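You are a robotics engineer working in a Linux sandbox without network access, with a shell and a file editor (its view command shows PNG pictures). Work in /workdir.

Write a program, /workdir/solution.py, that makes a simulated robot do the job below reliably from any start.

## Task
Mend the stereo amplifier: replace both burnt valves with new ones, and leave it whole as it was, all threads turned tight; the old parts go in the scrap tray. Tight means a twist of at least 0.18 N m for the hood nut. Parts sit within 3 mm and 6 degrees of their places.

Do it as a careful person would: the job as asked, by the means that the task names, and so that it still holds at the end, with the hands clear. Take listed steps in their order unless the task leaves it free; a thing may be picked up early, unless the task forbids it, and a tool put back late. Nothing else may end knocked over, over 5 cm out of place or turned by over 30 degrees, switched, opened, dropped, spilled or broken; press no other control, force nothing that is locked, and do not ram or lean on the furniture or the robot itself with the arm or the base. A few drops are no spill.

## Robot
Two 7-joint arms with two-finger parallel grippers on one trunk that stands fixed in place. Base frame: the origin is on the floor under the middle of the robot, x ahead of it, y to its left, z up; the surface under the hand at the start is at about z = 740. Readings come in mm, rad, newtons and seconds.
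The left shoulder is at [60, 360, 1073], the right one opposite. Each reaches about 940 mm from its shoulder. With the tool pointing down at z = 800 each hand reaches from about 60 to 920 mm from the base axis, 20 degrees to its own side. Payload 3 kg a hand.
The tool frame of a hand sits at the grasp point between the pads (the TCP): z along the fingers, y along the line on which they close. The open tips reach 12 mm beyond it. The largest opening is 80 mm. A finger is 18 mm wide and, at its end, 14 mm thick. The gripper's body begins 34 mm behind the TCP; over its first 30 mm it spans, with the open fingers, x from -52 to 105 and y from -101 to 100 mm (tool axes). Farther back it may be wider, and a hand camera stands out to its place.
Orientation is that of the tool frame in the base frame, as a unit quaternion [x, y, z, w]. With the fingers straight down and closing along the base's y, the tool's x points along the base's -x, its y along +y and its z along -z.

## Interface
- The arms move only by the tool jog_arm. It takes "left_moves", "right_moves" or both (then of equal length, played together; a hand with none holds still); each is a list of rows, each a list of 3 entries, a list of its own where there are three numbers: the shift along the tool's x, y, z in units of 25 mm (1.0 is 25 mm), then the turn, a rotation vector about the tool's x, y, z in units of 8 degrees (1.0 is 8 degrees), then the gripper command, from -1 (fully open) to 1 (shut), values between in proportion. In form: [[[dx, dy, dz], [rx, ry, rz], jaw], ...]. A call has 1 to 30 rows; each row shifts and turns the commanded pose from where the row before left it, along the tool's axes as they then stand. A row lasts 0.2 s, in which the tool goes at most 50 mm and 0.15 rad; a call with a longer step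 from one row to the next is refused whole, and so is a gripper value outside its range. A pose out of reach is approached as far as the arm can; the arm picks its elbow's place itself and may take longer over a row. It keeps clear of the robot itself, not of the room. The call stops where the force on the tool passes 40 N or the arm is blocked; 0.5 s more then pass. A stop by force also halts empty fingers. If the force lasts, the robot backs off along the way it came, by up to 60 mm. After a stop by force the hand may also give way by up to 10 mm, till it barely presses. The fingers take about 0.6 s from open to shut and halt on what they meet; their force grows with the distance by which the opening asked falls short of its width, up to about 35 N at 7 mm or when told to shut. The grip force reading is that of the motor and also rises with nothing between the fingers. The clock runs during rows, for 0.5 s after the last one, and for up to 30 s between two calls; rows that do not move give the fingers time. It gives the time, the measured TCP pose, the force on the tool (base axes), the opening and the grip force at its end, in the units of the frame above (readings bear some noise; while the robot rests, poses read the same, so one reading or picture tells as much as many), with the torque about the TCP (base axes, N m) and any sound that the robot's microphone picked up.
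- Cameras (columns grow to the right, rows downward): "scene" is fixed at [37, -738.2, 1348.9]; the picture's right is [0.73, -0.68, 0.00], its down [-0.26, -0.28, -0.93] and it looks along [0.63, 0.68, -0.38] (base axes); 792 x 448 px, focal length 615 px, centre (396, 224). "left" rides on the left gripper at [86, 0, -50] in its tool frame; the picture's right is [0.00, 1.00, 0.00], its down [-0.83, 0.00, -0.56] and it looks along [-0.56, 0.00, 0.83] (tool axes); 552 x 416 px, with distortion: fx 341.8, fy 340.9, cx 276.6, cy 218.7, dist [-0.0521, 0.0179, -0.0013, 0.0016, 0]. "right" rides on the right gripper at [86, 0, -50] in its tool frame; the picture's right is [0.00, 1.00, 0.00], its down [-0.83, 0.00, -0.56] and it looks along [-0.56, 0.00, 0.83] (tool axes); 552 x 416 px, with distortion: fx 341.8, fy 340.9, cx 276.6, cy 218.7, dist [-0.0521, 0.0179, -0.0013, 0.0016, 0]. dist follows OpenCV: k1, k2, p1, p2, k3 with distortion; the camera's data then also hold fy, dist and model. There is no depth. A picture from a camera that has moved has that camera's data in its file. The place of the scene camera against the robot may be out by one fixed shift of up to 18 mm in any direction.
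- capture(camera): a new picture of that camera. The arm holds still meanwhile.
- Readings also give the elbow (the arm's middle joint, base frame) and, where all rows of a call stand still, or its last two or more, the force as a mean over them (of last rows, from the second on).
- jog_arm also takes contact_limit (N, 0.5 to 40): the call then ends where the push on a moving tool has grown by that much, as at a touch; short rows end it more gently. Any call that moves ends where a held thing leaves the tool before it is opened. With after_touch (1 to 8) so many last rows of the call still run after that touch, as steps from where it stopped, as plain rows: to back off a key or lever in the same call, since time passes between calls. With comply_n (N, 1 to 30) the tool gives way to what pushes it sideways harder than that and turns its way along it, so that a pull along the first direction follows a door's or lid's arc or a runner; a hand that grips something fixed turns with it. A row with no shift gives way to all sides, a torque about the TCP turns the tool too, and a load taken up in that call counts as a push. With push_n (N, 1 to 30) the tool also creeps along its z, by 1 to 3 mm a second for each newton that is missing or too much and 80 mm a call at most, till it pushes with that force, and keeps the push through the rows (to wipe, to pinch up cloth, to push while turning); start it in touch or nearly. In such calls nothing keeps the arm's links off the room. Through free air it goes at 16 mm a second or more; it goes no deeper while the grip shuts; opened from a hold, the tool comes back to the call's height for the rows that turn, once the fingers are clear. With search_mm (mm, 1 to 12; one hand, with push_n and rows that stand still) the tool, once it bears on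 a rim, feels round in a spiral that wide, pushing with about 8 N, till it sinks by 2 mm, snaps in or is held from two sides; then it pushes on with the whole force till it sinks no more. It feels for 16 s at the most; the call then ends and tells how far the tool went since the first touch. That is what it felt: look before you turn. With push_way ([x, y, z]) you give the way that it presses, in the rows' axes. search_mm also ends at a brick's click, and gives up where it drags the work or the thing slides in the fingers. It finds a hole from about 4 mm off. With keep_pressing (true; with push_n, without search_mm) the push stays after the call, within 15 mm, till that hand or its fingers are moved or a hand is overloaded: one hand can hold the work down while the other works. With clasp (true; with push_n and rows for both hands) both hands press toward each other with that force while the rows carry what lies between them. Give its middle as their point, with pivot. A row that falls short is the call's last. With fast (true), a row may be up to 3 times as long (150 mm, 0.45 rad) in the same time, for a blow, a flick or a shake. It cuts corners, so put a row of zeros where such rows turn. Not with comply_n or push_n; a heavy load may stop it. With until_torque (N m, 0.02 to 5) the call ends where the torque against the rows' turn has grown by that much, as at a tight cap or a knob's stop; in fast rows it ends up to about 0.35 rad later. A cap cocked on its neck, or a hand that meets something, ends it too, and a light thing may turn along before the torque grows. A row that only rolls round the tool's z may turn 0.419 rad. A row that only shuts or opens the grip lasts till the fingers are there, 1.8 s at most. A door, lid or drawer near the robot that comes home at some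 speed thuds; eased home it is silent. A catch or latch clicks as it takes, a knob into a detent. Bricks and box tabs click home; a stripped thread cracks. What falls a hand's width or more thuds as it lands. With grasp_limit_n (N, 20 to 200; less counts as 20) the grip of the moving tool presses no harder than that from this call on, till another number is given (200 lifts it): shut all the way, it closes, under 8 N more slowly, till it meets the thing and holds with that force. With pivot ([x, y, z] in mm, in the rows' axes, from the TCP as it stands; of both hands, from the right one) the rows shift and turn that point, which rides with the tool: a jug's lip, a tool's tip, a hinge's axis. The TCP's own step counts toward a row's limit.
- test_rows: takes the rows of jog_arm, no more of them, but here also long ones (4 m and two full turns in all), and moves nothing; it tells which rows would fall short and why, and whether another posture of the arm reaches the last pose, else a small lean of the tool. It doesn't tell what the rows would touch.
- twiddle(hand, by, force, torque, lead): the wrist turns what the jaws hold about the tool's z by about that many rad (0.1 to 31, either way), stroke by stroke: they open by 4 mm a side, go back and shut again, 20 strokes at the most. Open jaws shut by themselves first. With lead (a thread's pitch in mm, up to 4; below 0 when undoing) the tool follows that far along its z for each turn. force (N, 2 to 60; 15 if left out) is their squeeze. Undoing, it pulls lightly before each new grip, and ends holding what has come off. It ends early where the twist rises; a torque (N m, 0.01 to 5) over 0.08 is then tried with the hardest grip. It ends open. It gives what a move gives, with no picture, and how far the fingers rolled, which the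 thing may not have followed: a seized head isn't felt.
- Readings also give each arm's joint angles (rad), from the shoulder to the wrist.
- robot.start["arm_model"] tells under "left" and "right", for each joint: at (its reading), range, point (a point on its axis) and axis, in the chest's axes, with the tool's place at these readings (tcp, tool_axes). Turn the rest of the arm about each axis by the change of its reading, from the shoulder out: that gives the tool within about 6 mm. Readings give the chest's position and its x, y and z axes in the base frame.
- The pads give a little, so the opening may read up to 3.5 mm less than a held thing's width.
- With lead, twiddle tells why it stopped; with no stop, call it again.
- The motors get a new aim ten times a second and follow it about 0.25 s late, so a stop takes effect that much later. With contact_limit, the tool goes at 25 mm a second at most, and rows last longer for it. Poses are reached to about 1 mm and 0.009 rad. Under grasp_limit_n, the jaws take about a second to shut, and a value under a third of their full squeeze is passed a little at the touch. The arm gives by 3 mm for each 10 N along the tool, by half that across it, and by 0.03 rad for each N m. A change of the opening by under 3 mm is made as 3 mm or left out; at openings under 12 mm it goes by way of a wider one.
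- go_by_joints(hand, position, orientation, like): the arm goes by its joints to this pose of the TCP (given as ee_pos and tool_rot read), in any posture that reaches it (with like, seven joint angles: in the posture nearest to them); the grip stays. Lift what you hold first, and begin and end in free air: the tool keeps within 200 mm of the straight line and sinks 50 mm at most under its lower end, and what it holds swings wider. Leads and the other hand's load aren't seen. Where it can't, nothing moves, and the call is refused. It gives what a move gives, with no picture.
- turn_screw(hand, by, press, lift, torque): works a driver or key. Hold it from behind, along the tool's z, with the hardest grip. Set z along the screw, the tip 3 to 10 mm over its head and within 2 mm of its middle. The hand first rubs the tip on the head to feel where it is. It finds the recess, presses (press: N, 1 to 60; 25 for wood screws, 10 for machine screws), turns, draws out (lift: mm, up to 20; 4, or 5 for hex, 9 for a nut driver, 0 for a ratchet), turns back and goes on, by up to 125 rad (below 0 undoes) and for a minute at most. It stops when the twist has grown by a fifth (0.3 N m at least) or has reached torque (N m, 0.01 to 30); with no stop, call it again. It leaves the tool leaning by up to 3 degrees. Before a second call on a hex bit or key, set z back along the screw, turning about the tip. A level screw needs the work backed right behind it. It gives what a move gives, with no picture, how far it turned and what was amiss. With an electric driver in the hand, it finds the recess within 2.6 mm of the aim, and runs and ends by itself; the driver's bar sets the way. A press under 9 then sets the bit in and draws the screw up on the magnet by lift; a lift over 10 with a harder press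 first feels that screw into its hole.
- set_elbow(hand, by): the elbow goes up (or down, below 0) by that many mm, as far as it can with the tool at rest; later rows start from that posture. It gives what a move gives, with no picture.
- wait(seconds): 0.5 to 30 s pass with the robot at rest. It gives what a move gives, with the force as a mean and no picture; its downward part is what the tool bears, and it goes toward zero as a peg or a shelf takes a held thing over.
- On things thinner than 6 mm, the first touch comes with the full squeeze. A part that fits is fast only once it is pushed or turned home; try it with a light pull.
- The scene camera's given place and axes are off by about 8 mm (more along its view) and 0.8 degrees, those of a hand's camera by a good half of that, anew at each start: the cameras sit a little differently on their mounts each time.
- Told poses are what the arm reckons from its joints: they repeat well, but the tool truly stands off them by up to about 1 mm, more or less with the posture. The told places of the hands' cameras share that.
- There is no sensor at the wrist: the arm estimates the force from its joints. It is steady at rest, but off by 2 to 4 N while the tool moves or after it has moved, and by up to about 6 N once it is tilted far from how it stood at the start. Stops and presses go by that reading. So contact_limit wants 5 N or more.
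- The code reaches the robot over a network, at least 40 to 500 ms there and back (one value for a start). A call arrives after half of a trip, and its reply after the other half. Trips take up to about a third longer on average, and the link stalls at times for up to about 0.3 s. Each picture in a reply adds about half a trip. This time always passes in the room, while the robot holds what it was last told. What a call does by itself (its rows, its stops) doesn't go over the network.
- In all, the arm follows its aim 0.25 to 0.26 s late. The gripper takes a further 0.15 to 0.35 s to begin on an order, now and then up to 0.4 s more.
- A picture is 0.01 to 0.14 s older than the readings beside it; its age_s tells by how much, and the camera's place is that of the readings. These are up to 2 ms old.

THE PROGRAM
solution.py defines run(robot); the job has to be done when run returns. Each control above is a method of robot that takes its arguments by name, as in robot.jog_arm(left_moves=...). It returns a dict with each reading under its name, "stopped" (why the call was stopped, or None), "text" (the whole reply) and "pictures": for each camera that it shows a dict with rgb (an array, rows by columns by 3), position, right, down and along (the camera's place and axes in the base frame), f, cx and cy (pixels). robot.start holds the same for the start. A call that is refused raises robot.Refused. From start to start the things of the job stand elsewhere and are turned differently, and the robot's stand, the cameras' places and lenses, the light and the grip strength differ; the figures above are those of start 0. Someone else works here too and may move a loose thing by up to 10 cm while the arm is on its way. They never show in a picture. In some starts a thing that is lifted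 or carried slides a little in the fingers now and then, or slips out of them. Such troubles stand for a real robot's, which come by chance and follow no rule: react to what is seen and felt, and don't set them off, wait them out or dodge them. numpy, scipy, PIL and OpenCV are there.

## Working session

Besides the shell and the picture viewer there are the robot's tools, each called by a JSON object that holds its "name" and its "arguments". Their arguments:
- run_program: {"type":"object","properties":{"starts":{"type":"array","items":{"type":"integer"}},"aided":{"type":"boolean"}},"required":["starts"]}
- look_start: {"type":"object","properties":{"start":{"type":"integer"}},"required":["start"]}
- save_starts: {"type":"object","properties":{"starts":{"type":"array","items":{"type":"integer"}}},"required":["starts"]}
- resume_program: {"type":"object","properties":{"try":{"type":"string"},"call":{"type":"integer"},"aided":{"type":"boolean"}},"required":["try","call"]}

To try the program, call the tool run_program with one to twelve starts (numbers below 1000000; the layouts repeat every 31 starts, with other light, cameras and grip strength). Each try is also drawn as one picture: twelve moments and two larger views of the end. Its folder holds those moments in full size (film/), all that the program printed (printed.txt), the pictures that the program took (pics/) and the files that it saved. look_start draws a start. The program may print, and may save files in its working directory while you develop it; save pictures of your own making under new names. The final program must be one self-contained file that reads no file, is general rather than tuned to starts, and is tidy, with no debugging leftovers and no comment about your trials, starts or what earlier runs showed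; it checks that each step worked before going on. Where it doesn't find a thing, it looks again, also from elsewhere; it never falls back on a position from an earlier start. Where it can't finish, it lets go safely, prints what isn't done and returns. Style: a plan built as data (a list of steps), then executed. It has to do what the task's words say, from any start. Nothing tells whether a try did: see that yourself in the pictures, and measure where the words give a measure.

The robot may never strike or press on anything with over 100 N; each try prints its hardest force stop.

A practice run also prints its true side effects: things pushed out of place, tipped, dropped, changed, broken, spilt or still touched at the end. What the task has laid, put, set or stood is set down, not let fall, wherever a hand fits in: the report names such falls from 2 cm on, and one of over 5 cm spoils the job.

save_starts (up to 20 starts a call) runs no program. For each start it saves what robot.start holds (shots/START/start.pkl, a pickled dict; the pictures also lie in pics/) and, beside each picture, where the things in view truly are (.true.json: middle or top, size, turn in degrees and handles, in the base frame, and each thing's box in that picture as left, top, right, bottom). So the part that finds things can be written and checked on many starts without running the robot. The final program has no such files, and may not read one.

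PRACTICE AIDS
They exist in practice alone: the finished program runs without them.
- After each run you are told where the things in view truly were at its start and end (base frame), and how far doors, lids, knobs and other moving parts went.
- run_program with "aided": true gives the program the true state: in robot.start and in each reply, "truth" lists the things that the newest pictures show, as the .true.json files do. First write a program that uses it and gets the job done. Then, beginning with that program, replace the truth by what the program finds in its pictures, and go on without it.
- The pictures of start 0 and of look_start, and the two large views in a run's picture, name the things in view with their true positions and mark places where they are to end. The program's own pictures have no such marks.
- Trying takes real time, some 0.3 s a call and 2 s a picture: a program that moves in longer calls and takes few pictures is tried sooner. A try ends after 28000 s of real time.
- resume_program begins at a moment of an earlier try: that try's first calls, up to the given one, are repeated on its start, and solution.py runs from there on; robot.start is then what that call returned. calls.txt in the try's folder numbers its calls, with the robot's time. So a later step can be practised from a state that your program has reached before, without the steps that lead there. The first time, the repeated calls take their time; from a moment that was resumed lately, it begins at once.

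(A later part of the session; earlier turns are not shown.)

```bash
cd /workdir && cat parts/25_kinds.py parts/30_vision.py
```

```text
@cache
def gripper(opening):
    half = opening / 2
    fingers = [block(-9, 9, s * (half + y0), s * (half + y1), z0, z1) for s in (1, -1)
               for y0, y1, z0, z1 in ((0, 14, -8, 12), (5, 20, -15, -8), (9, 26, -34, -15))]
    body = [block(-21, 21, -101, 101, -48, -34, 8), block(-30, 30, -101, 101, -108, -48, 20),
            block(-52, -28, -16, 16, -80, -47), block(73, 108, -14, 14, -86, -50), block(30, 73, -6, 6, -99, -72),
            rod(46, -165, -108), block(-30, 30, 0, 88, -145, -108, 25)]
    edges = [ridge((xa, s * (half + ya), za), (xb, s * (half + yb), zb), X, spacing=1.2) for s in (1, -1)
             for (xa, ya, za), (xb, yb, zb) in (((9, 9.3, -5), (9, 9.3, 8)), ((9, 14.2, -4), (9, 14.2, 8)),
                                                ((6.1, 3, 11.8), (6.1, 12, 11.8)), ((7, 7.9, -6.1), (-6, 7.9, -6.1)),
                                                ((-9, 1, -5.4), (-9, 7, -5.4)))]
    return Kind("gripper", fingers + body, edges)


def valve(name, colour, *patches):
    edges = (flanks(16, -29, -11) + flanks(3.85, -42, -31) + flanks(14.3, -7, 29, 6)
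             + [ring(15.9, -30, -Z), ring(15.6, -10, Z)])
    base = np.vstack([circle(16, z, 5, arc=130) for z in (-26, -20, -14)])
    around = np.vstack([line((0, s * 21, -28), (0, s * 21, -12), 6) for s in (1, -1)] + [circle(14, 0, 3, arc=90)])
    return Kind(name, [rod(4, -44, -30), rod(16, -30, -10), rod(14, -10, 38), rod(9, 38, 44)], edges,
                [(colour, 1, base, X), (colour, -0.6, around, None),
                 ("dark", 0.25, line((2, 0, -43), (2, 0, -35), 3), None), *patches], turned=True)


NEW = valve("new valve", "cream")
BURNT = valve("burnt valve", "brown", ("dark", 0.4, np.vstack([circle(14, z, 3, arc=100) for z in (0, 10, 20)]), X),
              ("pale", 0.5, circle(7, 39, 5), None))
NUT = Kind("nut", [rod(13.4, -8, 8)],
           flanks(13.15, -7, 7) + [ring(r, s * 8, s * Z, hole=r < 5) for r in (13.15, 3.2) for s in (1, -1)],
           [("brass", 1, np.vstack([circle(8, 8, 8), circle(8, -8, 8), circle(13, 0, 4, arc=120)]), None),
            ("brass", -0.7, circle(21, 0, 2), None)], turned=True)
HOOD = Kind("hood", [block(-22, 22, -66, 66, -3, 0), block(-22, -19, -66, 66, -21, 0), block(19, 22, -66, 66, -21, 0)],
            frame(-22, 22, -66, 66, 0, 4) + [ring(r, 0, y=y, hole=True) for r, y in ((14.15, -42), (3.5, 0), (14.15, 42))]
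            + [ridge((s * 22, -64, -21), (s * 22, 64, -21), s * X, -Z, 6) for s in (1, -1)],
            [("steel", 1, np.vstack([area(-20, 20, y, y + 8, 0, 8) for y in (-65, -25, 17, 57)]), None)])
AMP = Kind("amplifier",
           [block(-50, 120, -130, 130, 0, 48), block(-64, -50, -90, 2, 12, 36), rod(5.5, 48, 122), rod(3, 122, 138),
            rod(18, 48, 56, y=-42), rod(18, 48, 56, y=42), rod(15, 48, 101, 87, -4),
            block(72, 98, 38, 112, 48, 111), block(57, 113, 45, 105, 48, 104),
            block(72, 98, -105, -46, 48, 99), block(59, 111, -98, -52, 48, 92)],
           frame(-50.2, 119.5, -129.3, 129.3, 47.7, 8, 8) + frame(72, 98, 38.5, 112, 111.3, 8)
           + frame(72, 98, -104.7, -46, 98.7, 8)
           + [ring(r, 56, y=y, hole=r < 5) for r in (18, 4.35) for y in (-42, 42)]
           + [ring(13, 100.3, x=87, y=-4), ring(5.5, 122, count=10)],
           [("green", 1, np.vstack([area(-48, -25, -125, 125, 48, 22)] + [area(-25, 55, s * 75, s * 125, 48, 22) for s in (1, -1)]
                                   + [area(25, 55, -75, 75, 48, 22)]), Z),
            ("green", -1, np.vstack(frame(-70, 140, -150, 150, 35, 30))[:, :3], None),
            ("green", -0.5, np.vstack([area(66, 104, 45, 105, 100, 15), area(66, 104, -100, -50, 90, 15)]), None),
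            ("green", -0.3, area(-20, 20, -64, 64, 125, 15), None)])
TRAY = Kind("tray", [block(-60, 60, -75, 75, 0, 4)] + [block(s * 57, s * 60, -75, 75, 0, 35) for s in (1, -1)]
            + [block(-60, 60, s * 72, s * 75, 0, 35) for s in (1, -1)], frame(-57, 57, -72, 72, 35.2, 6, 10),
            [("red", 1, area(-60, 60, -75, 75, 25, 20), Z), ("red", -1, np.vstack(frame(-72, 72, -87, 87, 20, 20))[:, :3], None)])
HOLDER = Kind("holder", [block(-24, 24, -50, 50, 0, 20)],
              frame(-24, 24, -50, 50, 20, 5) + [ring(4.3, 20, y=y, hole=True, count=10) for y in (-28, 28)],
              [("wood", 1, area(-24, 24, -50, 50, 20, 14), Z),
               ("wood", -1, np.vstack(frame(-34, 34, -60, 60, 12, 15))[:, :3], None)])
BENCH = Kind("bench", [block(-150, 150, -400, 400, -8, 0), block(-207, 595, -480, 530, -60, -8)],
             frame(-150, 150, -400, 400, 0, 15),
             [("grey", 1, np.vstack(frame(-135, 135, -385, 385, 0, 40))[:, :3], Z),
              ("wood", 1, np.vstack(frame(-168, 168, -418, 418, -8, 40))[:, :3], Z)])
SIDE_WALL = Kind("wall", [block(-60, 650, 530, 600, -8, 1200)])             # these two in the bench's frame
BACK = Kind("back of the bench", [block(370, 650, -480, 530, -8, 330)])
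IDLE_ARM = Kind("idle arm", [block(-120, 120, -120, 120, -420, 20, 60)])


# ---------------------------------------------------------------- seeing

CAMERA = Pose((86.3, 0, -50.45), turn(Y, -34.25) @ turn(Z, 90))     # a hand's camera in the tool's frame

GREY = vec(0.09, -0.05, 4.82)                 # the mat's usual colour: log red/green, log blue/green, log green
COLOURS = {"grey": ((-0.04, -0.05, -0.7), (0.05, 0.04, 0.4)), "green": ((-0.5, -0.22, -1.5), (-0.08, -0.03, 0.5)),
           "red": ((0.45, -0.25, -2.0), (2.0, 0.05, 0.5)), "wood": ((0.1, -0.5, -0.6), (0.33, -0.27, 0.8)),
           "brass": ((-0.15, -1.3, -1.5), (0.55, -0.53, 1.0)), "cream": ((-0.06, -0.26, -0.3), (0.11, -0.12, 1.0)),
           "brown": ((0.14, -0.27, -2.0), (0.45, -0.08, -0.4)), "dark": ((-0.06, -0.25, -3.0), (0.15, 0.08, -0.3)),
           "pale": ((-0.1, -0.1, 0.2), (0.07, 0.05, 1.0)), "steel": ((-0.1, -0.14, -1.2), (0.12, 0.05, 1.0))}


class View:
    """One picture, undistorted, with the place of its camera."""

    def __init__(self, picture, mount=Pose(), opening=None, slack=np.zeros(3)):
        self.told = Pose(picture["position"], np.transpose([picture["right"], picture["down"], picture["along"]]))
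        self.mount, self.slack, self.maps = mount, slack, {}
        self.focal = vec(picture["f"], picture.get("fy", picture["f"]))
        self.centre = vec(picture["cx"], picture["cy"])
        matrix = np.array([[self.focal[0], 0, self.centre[0]], [0, self.focal[1], self.centre[1]], [0, 0, 1]])
        rgb = cv2.undistort(np.float32(picture["rgb"]), matrix, np.array(picture.get("dist", np.zeros(5))))
        self.image = np.log(rgb + 20)
        self.size = vec(*rgb.shape[1::-1])
        self.fingers = None if opening is None else gripper(round(opening, 1))

    @property
    def camera(self):
        return (self.told @ self.mount).shifted(self.slack)

    @property
    def tool(self):
        return (self.told @ CAMERA.inverse()).shifted(self.slack)

    def project(self, points):
        """Pixels of the points, whether they lie in the picture, and the points in the camera's frame."""
        local = self.camera.inverse()(points)
        pixels = local[..., :2] / np.maximum(local[..., 2:], 1) * self.focal + self.centre
        return pixels, (local[..., 2] > 20) & ((pixels > 4) & (pixels < self.size - 5)).all(-1), local

    def across(self, local, tangents):
        """Unit normals, in the picture, of edges through these points of the camera's frame."""
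        normal = np.cross(local, tangents @ self.camera.R)[..., :2]
        return normal / (np.linalg.norm(normal, axis=-1, keepdims=True) + 1e-9)

    def colours(self):
        r, g, b = cv2.split(cv2.GaussianBlur(self.image, None, 1.0))
        return cv2.merge([r - g, b - g, g])

    def layer(self, what, blur):
        """A map of how well each pixel matches a colour or, for None, of the edges' doubled direction."""
        if (what, blur) not in self.maps:
            if what:
                low, high = np.float32(COLOURS[what] + GREY)
                colours = self.colours()
                off = (colours - np.clip(colours, low, high)) / np.float32((0.025, 0.03, 0.12))
                values = np.exp(-0.5 * np.sum(off ** 2, 2))
            else:
                dy, dx = np.gradient(cv2.GaussianBlur(self.image, None, 0.5 + 0.3 * blur), axis=(0, 1))
                xx, yy, xy = np.sum(dx * dx, 2), np.sum(dy * dy, 2), np.sum(dx * dy, 2)
                values = cv2.merge([xx - yy, 2 * xy]) / (xx + yy + (0.09 / (1 + blur)) ** 2)[..., None]
            self.maps[what, blur] = cv2.GaussianBlur(values, None, 0.7 * blur)
        return self.maps[what, blur]

    def read(self, what, blur, pixels):
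        column, row = np.moveaxis(np.clip(pixels + 0.5, 0, self.size - 1).astype(int), -1, 0)
        return self.layer(what, blur)[row, column]

    def hidden(self, points, things):
        """Which of the points lie behind one of the things, or behind the fingers."""
        things = things + [Thing(self.fingers, self.tool)] if self.fingers else things
        way = self.camera.p - points
        length = np.linalg.norm(way, axis=1, keepdims=True)
        steps = np.minimum(np.r_[2.5:90:2.4, 90:220:7], length - 50)[..., None]
        return (gap(points[:, None] + steps * (way / length)[:, None], things, 1.0) < -0.3).any(1)

    def steps(self, pixels, normals, reach):
        """Where the picture changes along each normal: offsets in pixels, and strengths from 0 to 1."""
        offsets = np.arange(-reach - 1.5, reach + 1.6, 0.5)
        spots = pixels[:, None] + offsets[:, None] * normals[:, None]
        profile = sum(cv2.remap(self.image, np.float32(spots + k * normals[:, None, ::-1] * (1, -1)), None,
                                cv2.INTER_LINEAR, borderMode=cv2.BORDER_REPLICATE) for k in (-1, 0, 1)) / 3
        slope = np.linalg.norm(profile[:, 4:] - profile[:, :-4], axis=2)
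        before, here, after = slope[:, :-2], slope[:, 1:-1], slope[:, 2:]
        fraction = 0.5 * (before - after) / np.minimum(before - 2 * here + after, -1e-6)
        peak = (here > before) & (here >= after)
        return offsets[3:-3] + 0.5 * fraction * peak, peak * here ** 3 / (here ** 3 + 0.16 ** 3)


def facing(p, R, camera):
    """Axes of turned things, rolled about their z till their x points toward the camera."""
    z = R[..., 2]
    y = unit(np.cross(z, camera - p) + 1e-9)
    return np.stack([np.cross(y, z), y, z], -1)


def outline(thing, view, others):
    """The thing's edge marks that the view can show: places and directions."""
    edges, pose, camera = thing.kind.edges, thing.pose, view.camera.p
    if thing.kind.turned:
        pose = Pose(pose.p, facing(pose.p, pose.R, camera))
    eye, points = pose.inverse()(camera), edges[:, :3].copy()
    if thing.kind.turned:
        lean = np.minimum(edges[:, 12] / eye[0], 1)
        points += np.c_[edges[:, 12] * lean, points[:, 1] * (np.sqrt(1 - lean ** 2) - 1), 0 * lean]
    sight = unit(eye - points)
    seen = np.maximum(np.sum(sight * edges[:, 6:9], 1), np.sum(sight * edges[:, 9:12], 1)) > 0.1
    points, tangents = pose(points), edges[:, 3:6] @ pose.R.T
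    seen &= view.project(points)[1]
    if others is not None:
        seen[seen] = ~view.hidden(points[seen], others)
    return points[seen], tangents[seen]


def fit(views, groups, others=(), reach=8, mount=None, slack=0.01):
    """Moves groups of things till their edges lie on those of the pictures.

    A group is its things, a frame, and how far it may shift (mm) and turn (degrees) in that frame.
    With mount, the camera's seat on the hand is fitted too; slack is how far each view's place may be out.
    Gives for each group the share of its marks that found an edge, and their number."""
    spread = np.concatenate([s for _, _, s in groups] + [np.zeros(6) if mount is None else mount]
                            + [np.full(3 * len(views), slack)]) + 1e-4
    total, seat = np.zeros(len(spread)), 6 * len(groups)
    everything = list(others) + [t for things, _, _ in groups for t in things]
    frames = [pose for _, pose, _ in groups]
    for width in np.r_[np.geomspace(reach, 2, 5), 2]:
        rows, offsets, strengths, owners = [], [], [], []
        for v, view in enumerate(views):
            parts = [(g, outline(t, view, everything)) for g, group in enumerate(groups) for t in group[0]]
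            if mount is not None:
                parts.append((-1, outline(Thing(view.fingers, view.tool), view, None)))
            for g, (points, tangents) in (part for part in parts if len(part[1][0])):
                pixels, _, local = view.project(points)
                normals = view.across(local, tangents)
                flat = normals * view.focal / local[:, 2:]
                pull = np.c_[flat, -np.sum(flat * local[:, :2], 1) / local[:, 2]] @ view.camera.R.T
                J = np.zeros((len(points), len(spread)))
                bodies = [(seat, view.camera, -1)] + ([(6 * g, frames[g], 1)] if g >= 0 else [])
                for column, pose, sign in bodies:
                    J[:, column:column + 6] = sign * np.c_[pull @ pose.R, np.radians(np.cross(points - pose.p, pull) @ pose.R)]
                J[:, seat + 6 + 3 * v:seat + 9 + 3 * v] = -pull * (g >= 0)
                offset, strength = view.steps(pixels, normals, np.ceil(1.5 * width))
                rows.append(J), offsets.append(offset), strengths.append(strength), owners.append(np.full(len(J), g))
        if not rows:
            return [(0.0, 0)] * len(groups)
        J, offsets, strengths, owners = (np.concatenate(a) for a in (rows, offsets, strengths, owners))
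        change = np.zeros(len(spread))
        for blur in width * vec(0.6, 0.5, 0.4, 0.35):
            likely = strengths * np.exp(-0.5 * ((offsets - (J @ change)[:, None]) / blur) ** 2)
            weight = likely.sum(1) / (likely.sum(1) + 0.25) / (0.4 + 0.4 * blur) ** 2
            target = (likely * offsets).sum(1) / (likely.sum(1) + 1e-9)
            change = np.linalg.solve(J.T @ (weight[:, None] * J) + np.diag(spread ** -2.0),
                                     J.T @ (weight * target) - total / spread ** 2)
        total += change
        for g, (things, _, _) in enumerate(groups):
            shift = frames[g].nudged(change[6 * g:]) @ frames[g].inverse()
            frames[g] = shift @ frames[g]
            for thing in things:
                thing.pose = shift @ thing.pose
        for v, view in enumerate(views):
            view.mount, view.slack = view.mount.nudged(change[seat:]), view.slack + change[seat + 6 + 3 * v:][:3]
    support = (strengths * (abs(offsets - (J @ change)[:, None]) < 1.2)).max(1)
    return [(support[owners == g].sum() / max(np.sum(owners == g), 1), np.sum(owners == g))
            for g in list(range(len(groups))) + [-1] * (mount is not None)]


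def rate(kind, p, R, views, blur, most=70):
    """For many poses of a kind: how well its edges, and how well its colours, agree with the pictures."""
    edges = kind.edges[::len(kind.edges) // most + 1]
    sums = np.zeros((1 + len(kind.patches), 2, len(p)))
    for view in views:
        axes = facing(p, R, view.camera.p) if kind.turned else R
        eye, across = np.einsum("nij,ni->nj", axes, view.camera.p - p), axes.transpose(0, 2, 1)
        pixels, seen, local = view.project(p[:, None] + edges[:, :3] @ across)
        seen &= np.maximum(*(eye @ n.T - np.sum(n * edges[:, :3], 1) for n in (edges[:, 6:9], edges[:, 9:12]))) > 0
        x, y = np.moveaxis(view.across(local, edges[:, 3:6] @ across), -1, 0)
        grain = view.read(None, blur, pixels)
        sums[0] += np.sum(seen * (grain[..., 0] * (x * x - y * y) + grain[..., 1] * 2 * x * y), 1), seen.sum(1)
        for total, (colour, _, points, normal) in zip(sums[1:], kind.patches):
            pixels, seen, _ = view.project(p[:, None] + points @ across)
            if normal is not None:
                seen &= eye @ normal[:, None] > points @ normal
            total += np.sum(seen * view.read(colour, blur, pixels), 1), seen.sum(1)
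    fewest = 0.5 * vec(len(edges), *(len(patch[2]) for patch in kind.patches))
    means = sums[:, 0] / np.maximum(sums[:, 1], fewest[:, None])
    weights = vec(*(patch[1] for patch in kind.patches))
    return means[0], weights @ means[1:] / max(np.maximum(weights, 0).sum(), 1)


def hone(kind, views, p, R, jitter, axes=np.eye(3), count=1):
    """Breeds the best of the given poses, shaken along the axes by less and less; gives the winners."""
    chance = np.random.default_rng(0)
    ends = np.array([kind.low, kind.high]) * (Z if kind.turned else 1)
    cell = np.ptp(kind.edges[:, :3], axis=0).max() / 6
    for blur, keep, scale in ((4, 120, 1.0), (3, 50, 0.7), (2, 24, 0.4), (1.5, 12, 0.2), (1, count, 0)):
        score = np.concatenate([sum(rate(kind, p[i:i + 3000], R[i:i + 3000], views, blur))
                                for i in range(0, len(p), 3000)])
        spans = (p[:, None] + ends @ R.transpose(0, 2, 1)).reshape(-1, 6)
        best = []
        while len(best) < keep and score.max() > -9:
            best.append(score.argmax())
            score[np.linalg.norm(spans - spans[best[-1]], axis=1) < cell * (1.3 - scale * 0.6)] = -9
        if not scale:
            return [Pose(p[i], R[i]) for i in best]
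        brood = 3000 // len(best)
        p, R = np.repeat(p[best], brood, 0), np.repeat(R[best], brood, 0)
        noise = chance.normal(size=(len(p), 6)) * jitter * scale * (np.arange(len(p)) % brood > 0)[:, None]
        twist = Rotation.from_rotvec(np.radians(noise[:, 3:] @ axes.T)).as_matrix()
        p, R = p + noise[:, :3] @ axes.T + (R - twist @ R) @ kind.anchor, twist @ R


def search(kind, views, spots, attitudes, jitter, count=1):
    """The likeliest poses of a kind whose first colour patch lies at one of the spots, best first."""
    looks = [(view.read(kind.patches[0][0], 3, pixels), seen)
             for view in views for pixels, seen, _ in [view.project(spots)]]
    match = sum(value * seen for value, seen in looks) / np.maximum(sum(seen for _, seen in looks), 1)
    spots = np.random.default_rng(0).permutation(spots[match > 0.25])[:60000 // len(attitudes)]
    if not len(spots):
        return []
    R = np.tile(attitudes, (len(spots), 1, 1))
    return hone(kind, views, np.repeat(spots, len(attitudes), 0) - R @ kind.anchor, R, jitter, count=count)


def seat(views):
    """A first guess of how the camera sits on its hand, from where the fingers show."""
    best = np.zeros(3)
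    for step, count, blur in ((2.0, 8, 4), (0.7, 4, 2)):
        shifts = best + step * np.mgrid[(slice(-count, count + 1),) * 3].reshape(3, -1).T
        score = sum(rate(v.fingers, v.tool.p - shifts @ v.told.R.T, np.tile(v.tool.R, (len(shifts), 1, 1)), [v], blur)[0]
                    for v in views)
        best = shifts[score.argmax()]
    return Pose(best)
```

```bash
cd /workdir && cat parts/40_hand.py parts/45_plan.py
```

```text
# ---------------------------------------------------------------- hands

class Trouble(Exception):
    """A step went otherwise than meant."""


class Hand:
    def __init__(self, robot, name):
        self.robot, self.name, start = robot, name, robot.start
        self.chain = Chain(start["arm_model"][name], Pose(start["chest position"], np.transpose(start["chest axes"])))
        self.berth = Pose((380, 400 * np.sign(self.chain.shoulder[1]), 1080), DOWN)
        self.bias = np.zeros(3)                  # makes this arm's readings agree with the other's
        self.load = self.hold = None             # the held thing, and the grasp that holds it
        self.note(start)
        self.aim, self.opening, self.parked, self.calibrated = self.pose, 80, False, False
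        self.mount = seat([View(start["pictures"][name], opening=self.width)])

    def note(self, reply):
        """Takes in the readings of a reply; gives the reason why its call was stopped."""
        self.reply, stopped = reply, reply.get("stopped") or ""
        self.pose = Pose(self.bias + reply[self.name + "_ee_pos"],
                         Rotation.from_quat(reply[self.name + "_tool_rot"]).as_matrix())
        self.width, self.joints = reply[self.name + "_width"], np.array(reply[self.name + "_joint angles"])
        if self.load:
            self.load.pose = self.pose @ self.hold.tool.inverse()
            if "left the tool" in stopped or self.width < self.hold.width - 8:
                thing, self.load, self.aim = self.load, None, self.pose
                thing.known = False
                raise Trouble(f"the {thing.kind.name} slipped out of the fingers")
        return stopped

    def rows(self, poses):
        steps = [a.inverse() @ b for a, b in zip([self.aim] + poses, poses)]
        return {self.name + "_moves": [[list(s.p / 25), list(np.degrees(Rotation.from_matrix(s.R).as_rotvec()) / 8),
                                        float(1 - self.opening / 40)] for s in steps]}

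    def follow(self, poses, **options):
        """Jogs through the poses; gives the reason if the arm was stopped or fell short."""
        self.parked = False
        for part in (poses[n:n + 30] for n in range(0, len(poses), 30)):
            stopped = self.note(self.robot.jog_arm(**self.rows(part), **options))
            shift, twist = apart(part[-1], self.pose)
            self.aim = self.pose if stopped or shift > 1.5 or twist > 0.8 else part[-1]
            if stopped or "push_n" not in options and (shift > 8 or twist > 4):
                return stopped or "the arm fell short"
        return ""

    def reaches(self, poses):
        """Asks the robot whether its arm would follow these poses."""
        few = poses[::-1][::len(poses) // 30 + 1][::-1]
        return "every row is in reach" in self.robot.test_rows(**self.rows(few))["text"]

    def move(self, goal, step, **options):
        return self.follow(sweep(self.aim, goal, step), **options)

    def grip(self, opening):
        self.opening = opening
        self.follow([self.aim])

    def let_go(self, opening):
        self.load = None
        self.grip(opening)

    def press(self, force, search):
        """Presses straight down, feeling round for the hole."""
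        self.follow([self.aim] * 5, push_n=force, search_mm=search, push_way=list(-self.aim.R[2]))
        self.aim = self.pose

    def twiddle(self, by, **options):
        self.load = None
        stopped = self.note(self.robot.twiddle(hand=self.name, by=by, force=25, lead=float(np.sign(by)), **options))
        self.aim, self.opening = self.pose, 0 if self.width < 30 else min(self.width, 80)
        return stopped

    def look(self):
        self.follow([self.aim] * 3)
        picture = self.robot.capture(camera=self.name)["pictures"][self.name]
        return View(picture, self.mount, self.width, self.bias)

    def route(self, stops):
        """Straight legs through the stops, each rolled the way round that the last joint allows; or None."""
        poses = []
        for a, b in zip(stops, stops[1:]):
            short = roll_between(a, b)
            for roll in (short, short - np.sign(short) * 2 * np.pi):
                leg = sweep(a, b, 30, roll)
                q, reached, _ = self.chain.solve([a] + leg)
                if reached[1:].all() and abs(np.diff(q, axis=0)).max() < 0.6:
                    break
            else:
                return None
            poses += leg + [b]
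        return poses

    def ease(self, poses, things):
        """For each pose, the cost of the arm's posture there; infinite if out of reach or too near the things."""
        q, reached, joints = self.chain.solve(poses)
        links = np.stack([joints[:, 6] + 107 * np.array([-a.axis for a in poses]), joints[:, 5],
                          0.75 * joints[:, 5] + 0.25 * joints[:, 3], (joints[:, 5] + joints[:, 3]) / 2, joints[:, 3]], 1)
        reached &= gap(links, things, 80.0).min(1) > 75
        cost = (4 * np.maximum(0.45 - q[:, 5], 0) * (0.5 + abs(q[:, 4])) + 3 * np.maximum(1.0 - q[:, 3], 0)
                + 0.3 * q[:, 4] ** 2 + 3 * np.maximum(abs(q[:, 6] - self.chain.limits[6].mean()) - 2.2, 0))
        return np.where(reached, cost, np.inf)


# ---------------------------------------------------------------- planning grips

Grasp = namedtuple("Grasp", "tool width cost")             # tool: its pose in the thing's frame
Stance = namedtuple("Stance", "cost goal grasp tool")      # the thing's pose, and the tool's that holds it there
Plan = namedtuple("Plan", "cost hand pick place")
USUAL, FIRM, MAKESHIFT = range(3)                          # ranks of grasps
STAND_OFF = 55                                             # mm from which a hand comes in along its fingers


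def clearance(poses, things, opening, load=None, most=6.0):
    """For each pose, the least gap between the things and the gripper with its load (given in the tool's frame)."""
    points = gripper(round(opening)).skin
    if load:
        points = np.vstack([points, load.pose(load.kind.skin)])
    margin = 3.0 * (points[:, 2] < -34.5)                  # the body's points lie farther apart than the fingers'
    gaps = (gap(placed(points[::17], poses), things, most + 3) - margin[::17]).min(1)
    free = np.flatnonzero(gaps > -3)
    for part in (free[n:n + 100] for n in range(0, len(free), 100)):
        gaps[part] = (gap(placed(points, [poses[i] for i in part]), things, most + 3) - margin).min(1)
    return gaps


@cache
def grasps(kind, worst):
    """The ways to hold a kind of thing. A lean above zero puts the camera on the side of its foot."""
    if kind is HOOD:
        ways = [(side, lean, (0, y, -7), 0, 44, abs(y) / 15 + abs(lean) / 20, y == lean == 0, abs(y) < 30)
                for side in (90, -90) for lean in (-40, -20, 0, 20, 40) for y in (-48, -24, 0, 24, 48)]
    elif kind is NUT:
        ways = [(0, lean, (0, 0, 0), back, 26, (lean != 0) + abs(back - 7.5) / 3, lean == 0 and back == 7.5, False)
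                for lean in (-135, -90, -45, -20, 0, 20, 45, 90, 135) for back in (4, 7.5, 11)]
    else:
        ways = [(0, lean, (0, 0, z), back, width, cost + back ** 2 / 45,
                 (lean, z, back) == (45, 14, 7), -20 < lean < 70 and z > 0 and back < 8)
                for lean in (-120, -105, -90, -75, -60, -15, 0, 15, 30, 45, 55, 65, 75, 90, 105, 120, 135)
                for z, width, cost in ((-20, 32, 0.3), (6, 28, 0), (14, 28, 0.15), (22, 28, 0.5), (30, 28, 1.2))
                for back in (0, 4, 7, 10, 13, 16, 18)]
    found = [Grasp(Pose(p, turn(Z, side) @ turn(Y, -lean) @ DOWN) @ Pose((0, 0, -back)), width, cost)
             for side, lean, p, back, width, cost, usual, firm in ways if (usual, usual or firm, True)[worst]]
    return [g for g in found if clearance([g.tool], [Thing(kind, Pose())], g.width + 3)[0] > 0.8]


def sift(hand, poses, things):
    """The cost of the arm's posture at each pose; infinite where the gripper plainly runs into something."""
    costs = np.where(gap(placed(gripper(30).skin[::11], poses), things, 1.0).min(1) > 0, 0, np.inf)
    free = np.flatnonzero(costs == 0)
    if len(free):
        costs[free] = hand.ease([poses[i] for i in free], things)
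    return costs


def crowding(hand, poses, widths, things):
    """The cost of coming in to each pose along the fingers and of leaving it straight up; infinite if blocked."""
    costs = np.zeros(len(poses))
    for back, up in ((0, 0), (20, 0), (STAND_OFF, 0), (0, STAND_OFF)):
        for width in set(widths[np.isfinite(costs)]):
            free = np.flatnonzero(np.isfinite(costs) & (widths == width))
            moved = [poses[i].shifted(up * Z - back * poses[i].axis) for i in free]
            gaps = clearance(moved, things, width + 5)
            costs[free] += np.where(gaps > 0.3, 0.2 * np.maximum(4 - gaps, 0) ** 2 * (back + up == 0), np.inf)
            if back + up == STAND_OFF:
                costs[free] += 0.2 * hand.ease(moved, things)
    return costs


def stances(hand, kind, goals, ways, things, limit=25):
    """Yields, cheapest first, how the hand can hold a thing at the goals (pose, cost), once per goal and grasp."""
    if not goals or not ways:
        return
    p, R = np.array([a.p for a, _ in goals]), np.array([a.R for a, _ in goals])
    if kind.turned:
        R = facing(p, R, p + vec(1, 0, 1000))
    R = R[:, None] @ np.array([turn(Z, a) for a in np.arange(0, 360, 7.5 if kind.turned else 360)])
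    _, side, ahead = np.einsum("isk,jkl->lisj", R[:, :, 2], np.array([g.tool.R for g in ways]))
    goal, spin, way = np.nonzero((ahead < -0.2) & (abs(side) < 0.5))
    costs = (vec(*(cost for _, cost in goals))[goal] + vec(*(g.cost for g in ways))[way]
             + (4 * abs(side) + 1.5 * (1 + ahead) ** 2)[goal, spin, way])
    widths, stage = vec(*(g.width for g in ways))[way], np.zeros(len(costs), int)
    while len(costs) and costs.min() < limit:
        first = costs.argmin()
        batch = np.flatnonzero((stage == stage[first]) & (costs < limit))
        batch = batch[np.argsort(costs[batch], kind="stable")][:(1000, 60, 1)[stage[first]]]
        poses = [Pose(p[goal[k]], R[goal[k], spin[k]]) @ ways[way[k]].tool for k in batch]
        if stage[first] == 2:
            yield Stance(costs[first], goals[goal[first]][0], ways[way[first]], poses[0])
            costs[(goal == goal[first]) & (way == way[first])] = np.inf
        else:
            costs[batch] += crowding(hand, poses, widths[batch], things) if stage[first] else sift(hand, poses, things)
            stage[batch] += 1


def plan_move(hand, thing, goals, ways, things, limit=25):
    """The cheapest way for the hand to take the thing and bring it to one of the goals; or None."""
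    picks = {s.grasp.tool: s for s in islice(stances(hand, thing.kind, [(thing.pose, 0)], ways, things, limit), 40)}
    ways = [s.grasp._replace(cost=s.cost) for s in picks.values()]
    for place in stances(hand, thing.kind, goals, ways, things, limit):
        return Plan(place.cost, hand, picks[place.grasp.tool], place)
    return None


def plan_halts(hand, kind, halts, goals, things):
    """Those halts (pose, cost) from which the usual grip brings a thing on to a goal, with the whole cost of that."""
    ways = [s.grasp._replace(cost=s.cost) for s in islice(stances(hand, kind, goals, grasps(kind, USUAL), things), 2)]
    return [(s.goal, s.cost) for s in islice(stances(hand, kind, halts, ways, things), 40)]


def free_places(thing, bench, things, lying):
    """Poses (with costs) in which the thing may rest on the mat, the roomy and the near ones cheapest."""
    kind, height = thing.kind, -thing.kind.low[0 if lying else 2]
    spots = bench.pose(area(-128, 128, -376, 376, height, 16))
    if lying:
        attitudes = [turn(Z, a) @ turn(Y, 92) for a in range(0, 360, 20)]
    else:
        attitudes = [turn(Z, bench.pose.yaw + a) for a in range(0, 360, 360 if kind.turned else 45)]
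    poses = [Pose(p, R) for p in spots for R in attitudes]
    points = placed(kind.skin[::len(kind.skin) // 25], poses)
    room = gap(points, [t for t in things if t is not bench], 60.0).min(1)
    room = np.minimum(room, 10 + (BENCH.high - abs(bench.pose.inverse()(points)))[..., :2].min((1, 2)))
    costs = (60 - room) ** 2 / 800 + vec(*(np.linalg.norm((a.p - thing.pose.p)[:2]) for a in poses)) / 400
    for valve in (t for t in things if t.kind is NEW and not lying):       # leave room for handling the valves
        costs += vec(*(max(1 - np.linalg.norm(a.p - valve.pose.p) / 300, 0) for a in poses))
    return [(poses[i], costs[i]) for i in np.flatnonzero(room > 17)]


def toppled(pose, tilt):
    """A lying valve raised about its spigot's tip, till its axis is that many degrees from upright."""
    tip = pose((0, 0, NEW.low[2])) - 12 * Z * min((92 - tilt) / 20, 1)
    axis = unit(pose.axis * (1, 1, 0)) * np.sin(np.radians(tilt)) + Z * np.cos(np.radians(tilt))
    return swung(pose, tip - axis * NEW.low[2], axis)


def tray_places(tray, things):
    """Poses (with costs) in which to let go of a valve in the tray: flat if the hand fits in, and to one side."""
    poses = [tray.pose @ Pose((x, y, 20), turn(Z, a) @ turn(Y, 92))
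             for x in range(-36, 37, 12) for y in range(-48, 49, 12) for a in range(0, 360, 90)]
    walls = gap(placed(BURNT.skin, [a.shifted(12 * Z) for a in poses]), [tray], 8.0).min(1)
    others = gap(placed(BURNT.skin, poses), [t for t in things if t.kind is BURNT], 20.0).min(1)
    aside = vec(*(np.linalg.norm(np.cross(a.p - tray.pose.p, a.axis)[2]) for a in poses))
    costs = np.where(others > 2, (20 - others) / 20, 4 - others / 4) + (8 - walls) / 8 + (48 - aside) / 40
    return [(toppled(poses[i], tilt), costs[i] + (92 - tilt) / 15)
            for i in np.flatnonzero(walls > 5) for tilt in (92, 78, 64, 50)]
```

```bash
cd /workdir && cat parts/50_job.py
```

```text
# ---------------------------------------------------------------- the workshop: what is where, and how to get there

MAT_HEIGHT = 748
SEATS = {"hood nut": Pose((0, 0, 133)), "hood": Pose((0, 0, 125)),                   # in the amplifier's frame
         "left socket": Pose((0, 42, 86)), "right socket": Pose((0, -42, 86))}
ANY_WAY = np.array([turn(Z, a) @ turn(Y, tilt) for tilt, step in ((0, 360), (30, 45), (60, 20), (91, 12), (112, 20))
                    for a in range(0, 360, step)])
UPRIGHT = np.array([turn(Z, a) for a in range(-90, 90, 6)])
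# How a kind is sought: its attitudes, how high its first colour patch rests, the shake (mm, degrees) for hone,
# and the least share of its edges and of its colours that a picture must bear out.
Habit = namedtuple("Habit", "attitudes height jitter edges colours")
HABITS = {NEW: Habit(ANY_WAY, 14, vec(3, 3, 3, 7, 7, 7), 0.5, 0.6),
          BURNT: Habit(ANY_WAY, 14, vec(3, 3, 3, 7, 7, 7), 0.5, 0.4),
          NUT: Habit(ANY_WAY[np.r_[0, 27:57:2]], 10, vec(3, 3, 2, 6, 6, 6), 0.5, 0.4),
          HOOD: Habit(UPRIGHT, 21, vec(4, 4, 1, 1, 1, 3), 0.6, 0.3),
          TRAY: Habit(UPRIGHT, 25, vec(5, 5, 0, 0, 0, 3), 0.5, 0.5),
          HOLDER: Habit(UPRIGHT, 20, vec(4, 4, 0, 0, 0, 3), 0.5, 0.5),
          AMP: Habit(UPRIGHT, 48, vec(8, 8, 0, 0, 0, 3), 0.55, 0.2)}


class Workshop:
    def __init__(self, robot):
        self.robot, self.hands = robot, [Hand(robot, name) for name in ("left", "right")]
        self.amp, self.bench, self.tray, self.holder = (Thing(kind) for kind in (AMP, BENCH, TRAY, HOLDER))
        self.nut, self.hood = Thing(NUT), Thing(HOOD)
        self.burnt = {socket: Thing(BURNT) for socket in ("left socket", "right socket")}
        self.new = [Thing(NEW), Thing(NEW)]
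        self.fitted = {"hood nut": self.nut, "hood": self.hood, **self.burnt}       # what sits in which seat
        self.things = [self.amp, self.bench, self.tray, self.holder, *self.fitted.values(), *self.new]

    def seat(self, name):
        return self.amp.pose @ SEATS[name]

    def other(self, hand):
        return self.hands[hand is self.hands[0]]

    def around(self, *without):
        """The things whose places are known, but for those in a hand."""
        without += tuple(hand.load for hand in self.hands)
        return [t for t in self.things if t.known and t not in without]

    def obstacles(self, hand, *without):
        room = [Thing(kind, self.bench.pose) for kind in (SIDE_WALL, BACK) if self.bench.known]
        return self.around(*without) + room + [Thing(IDLE_ARM, self.other(hand).berth)]

    # ------------------------------------------------------------ moving through the free air

    def way(self, hand, goal, things):
        """A clear way for the hand to the goal, as low as can be; or None."""
        start = hand.aim
        load = hand.load and Thing(hand.load.kind, hand.hold.tool.inverse())
        ends = clearance([start, goal], things, hand.width, load, 15.0)
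        choices = [[start, goal]]
        for upright in (False, True):
            for rise in (0, 40, 90, 150, 220):
                up, over = (a.shifted((max(start.p[2], goal.p[2]) + rise - a.p[2]) * Z) for a in (start, goal))
                choices.append([start, up, *[swung(a, a.p, -Z) for a in (up, over) if upright], over, goal])
        for stops in choices:
            poses = hand.route(stops)
            if poses:
                from_ends = np.linalg.norm(np.array([a.p for a in poses])[:, None] - [start.p, goal.p], axis=2)
                need = np.minimum((ends + 0.15 * from_ends).min(1) - 2, 14)
                if ((clearance(poses, things, hand.width, load, 15.0) > need).all()
                        and np.isfinite(hand.ease(poses[1:], things)).all() and hand.reaches(poses)):
                    return poses
        return None

    def travel(self, hand, goal):
        """Takes the hand to the goal, with the other one out of the way."""
        if goal is not hand.berth:
            self.park(self.other(hand))
        things = self.obstacles(hand)
        poses = self.way(hand, goal, things)
        if not poses:
            self.change_posture(hand, goal, things)
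            poses = self.way(hand, goal, things)
        stopped = hand.follow(poses) if poses else "there is no clear way"
        if stopped:
            raise Trouble(f"the {hand.name} hand did not get to its goal: {stopped}")

    def change_posture(self, hand, goal, things):
        """High above the bench, goes by the joints into the posture that suits the goal."""
        def aloft(pose):
            inward = unit((hand.berth.p - pose.p) * (1, 1, 0) + 1e-6)
            return Pose(pose.p + 60 * inward + (MAT_HEIGHT + 300 - pose.p[2]) * Z, pose.R)
        poses = self.way(hand, aloft(hand.aim), things) or self.way(hand, hand.aim.shifted(80 * Z), things)
        q, reached, _ = hand.chain.solve([aloft(goal)])
        if poses and reached[0] and not hand.follow(poses):
            hand.note(self.robot.go_by_joints(hand=hand.name, position=list(aloft(goal).p), like=list(q[0]),
                                              orientation=list(Rotation.from_matrix(goal.R).as_quat())))
            hand.aim = hand.pose

    def park(self, hand):
        if not hand.parked:
            self.travel(hand, hand.berth)
            hand.parked = True

    def back_off(self, hand, way):
        stopped = hand.move(hand.aim.shifted(STAND_OFF * way), 10)
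        if stopped:
            raise Trouble(f"the {hand.name} hand did not come free: {stopped}")

    # ------------------------------------------------------------ looking

    def views_of(self, hand, point, distance, count):
        """Up to that many pictures of a point, from sides as unlike as the arm allows."""
        pitches, things = (-15, 0, 15, 30), self.obstacles(hand)
        attitudes = [turn(Z, yaw) @ DOWN @ turn(Y, pitch) for pitch in pitches for yaw in range(0, 360, 20)]
        poses = [Pose(point - R @ CAMERA(distance * unit(vec(0, -0.12, 1))), R) for R in attitudes]
        costs = hand.ease(poses, things) + np.repeat((0.7, 0.1, 0, 0.4), 18)
        costs += np.where(clearance(poses, things, hand.width, most=25.0) > 22, 0, np.inf)
        views = []
        while len(views) < count and costs.min() < 12:
            best = np.argmin(costs + vec(*(apart(hand.aim, a)[1] for a in poses)) / 150)
            costs[best] = np.inf
            try:
                self.travel(hand, poses[best])
            except Trouble:
                costs += 3
                continue
            views.append(hand.look())
            costs += 4 * np.maximum(1 - vec(*(apart(poses[best], a)[1] for a in poses)) / 100, 0)
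        return views

    def nearest_hands(self, point):
        return sorted(self.hands, key=lambda hand: np.linalg.norm(hand.chain.shoulder - point))

    def views_over(self, point):
        for hand in self.nearest_hands(point):
            self.calibrate(hand)
            views = self.views_of(hand, point, 320, 2)
            if views:
                return views
        return []

    def settle(self, thing, views, frame, spread):
        """Fits the thing to the pictures, moving it in the frame; tells whether they bear it out."""
        group = [thing] + (list(self.fitted.values()) if thing is self.amp else [])
        (edges, count), = fit(views, [(group, frame, spread)], self.around(*group), 5)
        colours = rate(thing.kind, thing.pose.p[None], thing.pose.R[None], views, 1.5)[1][0]
        return count >= 12 and edges > HABITS[thing.kind].edges and colours > HABITS[thing.kind].colours

    def track(self, thing, views, spread, frame=None):
        """Follows a thing that should be within about the spread of where it was; tells whether it is."""
        before, frame = thing.pose, frame or Pose(thing.pose.p)
        if spread.max() > 3:
            self.shift(thing, hone(thing.kind, views, before.p[None], before.R[None], spread, frame.R)[0])
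        seen = self.settle(thing, views, frame, spread)
        if not seen or thing.kind.turned:
            self.shift(thing, swung(before, thing.pose.p, thing.pose.axis) if seen else before)
        return seen

    def shift(self, thing, pose):
        """Notes a new pose for a thing; the amplifier takes its parts along."""
        for part in self.fitted.values() if thing is self.amp else ():
            part.pose = pose @ thing.pose.inverse() @ part.pose
        thing.pose = pose

    def spot(self, thing, views, middle, radius):
        """Seeks the thing in the pictures, anywhere within the radius; tells whether it was found."""
        habit, before, others = HABITS[thing.kind], thing.pose, self.around(thing)
        grounds = [self.bench] + [t for t in (self.amp, self.tray, self.holder) if t in others and thing.kind.turned]
        spots = tops(area(-radius, radius, -radius, radius, MAT_HEIGHT, 6) + middle * (1, 1, 0), grounds)
        spots = spots + habit.height * Z
        spots = spots[gap(spots, [t for t in others if t.kind is thing.kind], 12.0) > 10]
        for pose in search(thing.kind, views, spots, habit.attitudes, habit.jitter, 3):
            if before and not thing.kind.turned and abs(apart(pose, before)[1]) > 90:
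                pose = pose @ Pose(R=turn(Z, 180))
            self.shift(thing, pose)
            thing.known = (self.settle(thing, views, Pose(pose.p), habit.jitter + vec(0, 0, 1, 0, 0, 0))
                           and all(thing.off(t.pose)[0] > 20 for t in others if t.kind is thing.kind))
            if thing.known:
                return True
        thing.known = False
        if before:
            self.shift(thing, before)
        else:
            thing.pose = None
        return False

    def find(self, thing):
        """Looks for a thing where it was last seen, then all over the bench."""
        last = (thing.pose or self.bench.pose).p
        points = [self.bench.pose((x, y, 0)) for x in (-70, 140) for y in (-350, -175, 0, 175, 350)]
        thing.known = False
        for point in [vec(*last[:2], MAT_HEIGHT + 20)] + sorted(points, key=lambda p: np.linalg.norm(p - last)):
            views = self.views_over(point)
            if views and self.spot(thing, views, point, 170):
                return
        raise Trouble(f"the {thing.kind.name} is nowhere to be seen")

    def calibrate(self, hand):
        """Learns, from pictures of the amplifier, how the hand's camera sits and how far its arm's readings are out."""
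        if hand.calibrated:
            return
        hand.grip(50)
        views, before = self.views_of(hand, self.amp.pose((0, 0, 90)), 240, 3), self.amp.pose
        if not views:
            return
        mount = seat(views)
        for view in views:
            view.mount = view.mount @ mount
        self.shift(self.amp, hone(AMP, views, before.p[None], before.R[None], HABITS[AMP].jitter)[0])
        group = [self.amp, *self.fitted.values()]
        for reach in (8, 4):
            (edges, _), (fingers, _) = fit(views, [(group, self.amp.pose, vec(10, 10, 5, 0, 0, 4))],
                                           self.around(*group), reach, vec(2, 2, 2, 0.6, 0.6, 0.6), 0.5)
        if min(edges, fingers) < 0.65:
            self.shift(self.amp, before)
            raise Trouble(f"the {hand.name} camera does not show the amplifier where it should be")
        if self.other(hand).calibrated:
            hand.bias = before.p - self.amp.pose.p
            hand.aim, hand.pose = hand.aim.shifted(hand.bias), hand.pose.shifted(hand.bias)
            self.shift(self.amp, self.amp.pose.shifted(hand.bias))
        hand.mount, hand.calibrated = views[0].mount, True
```

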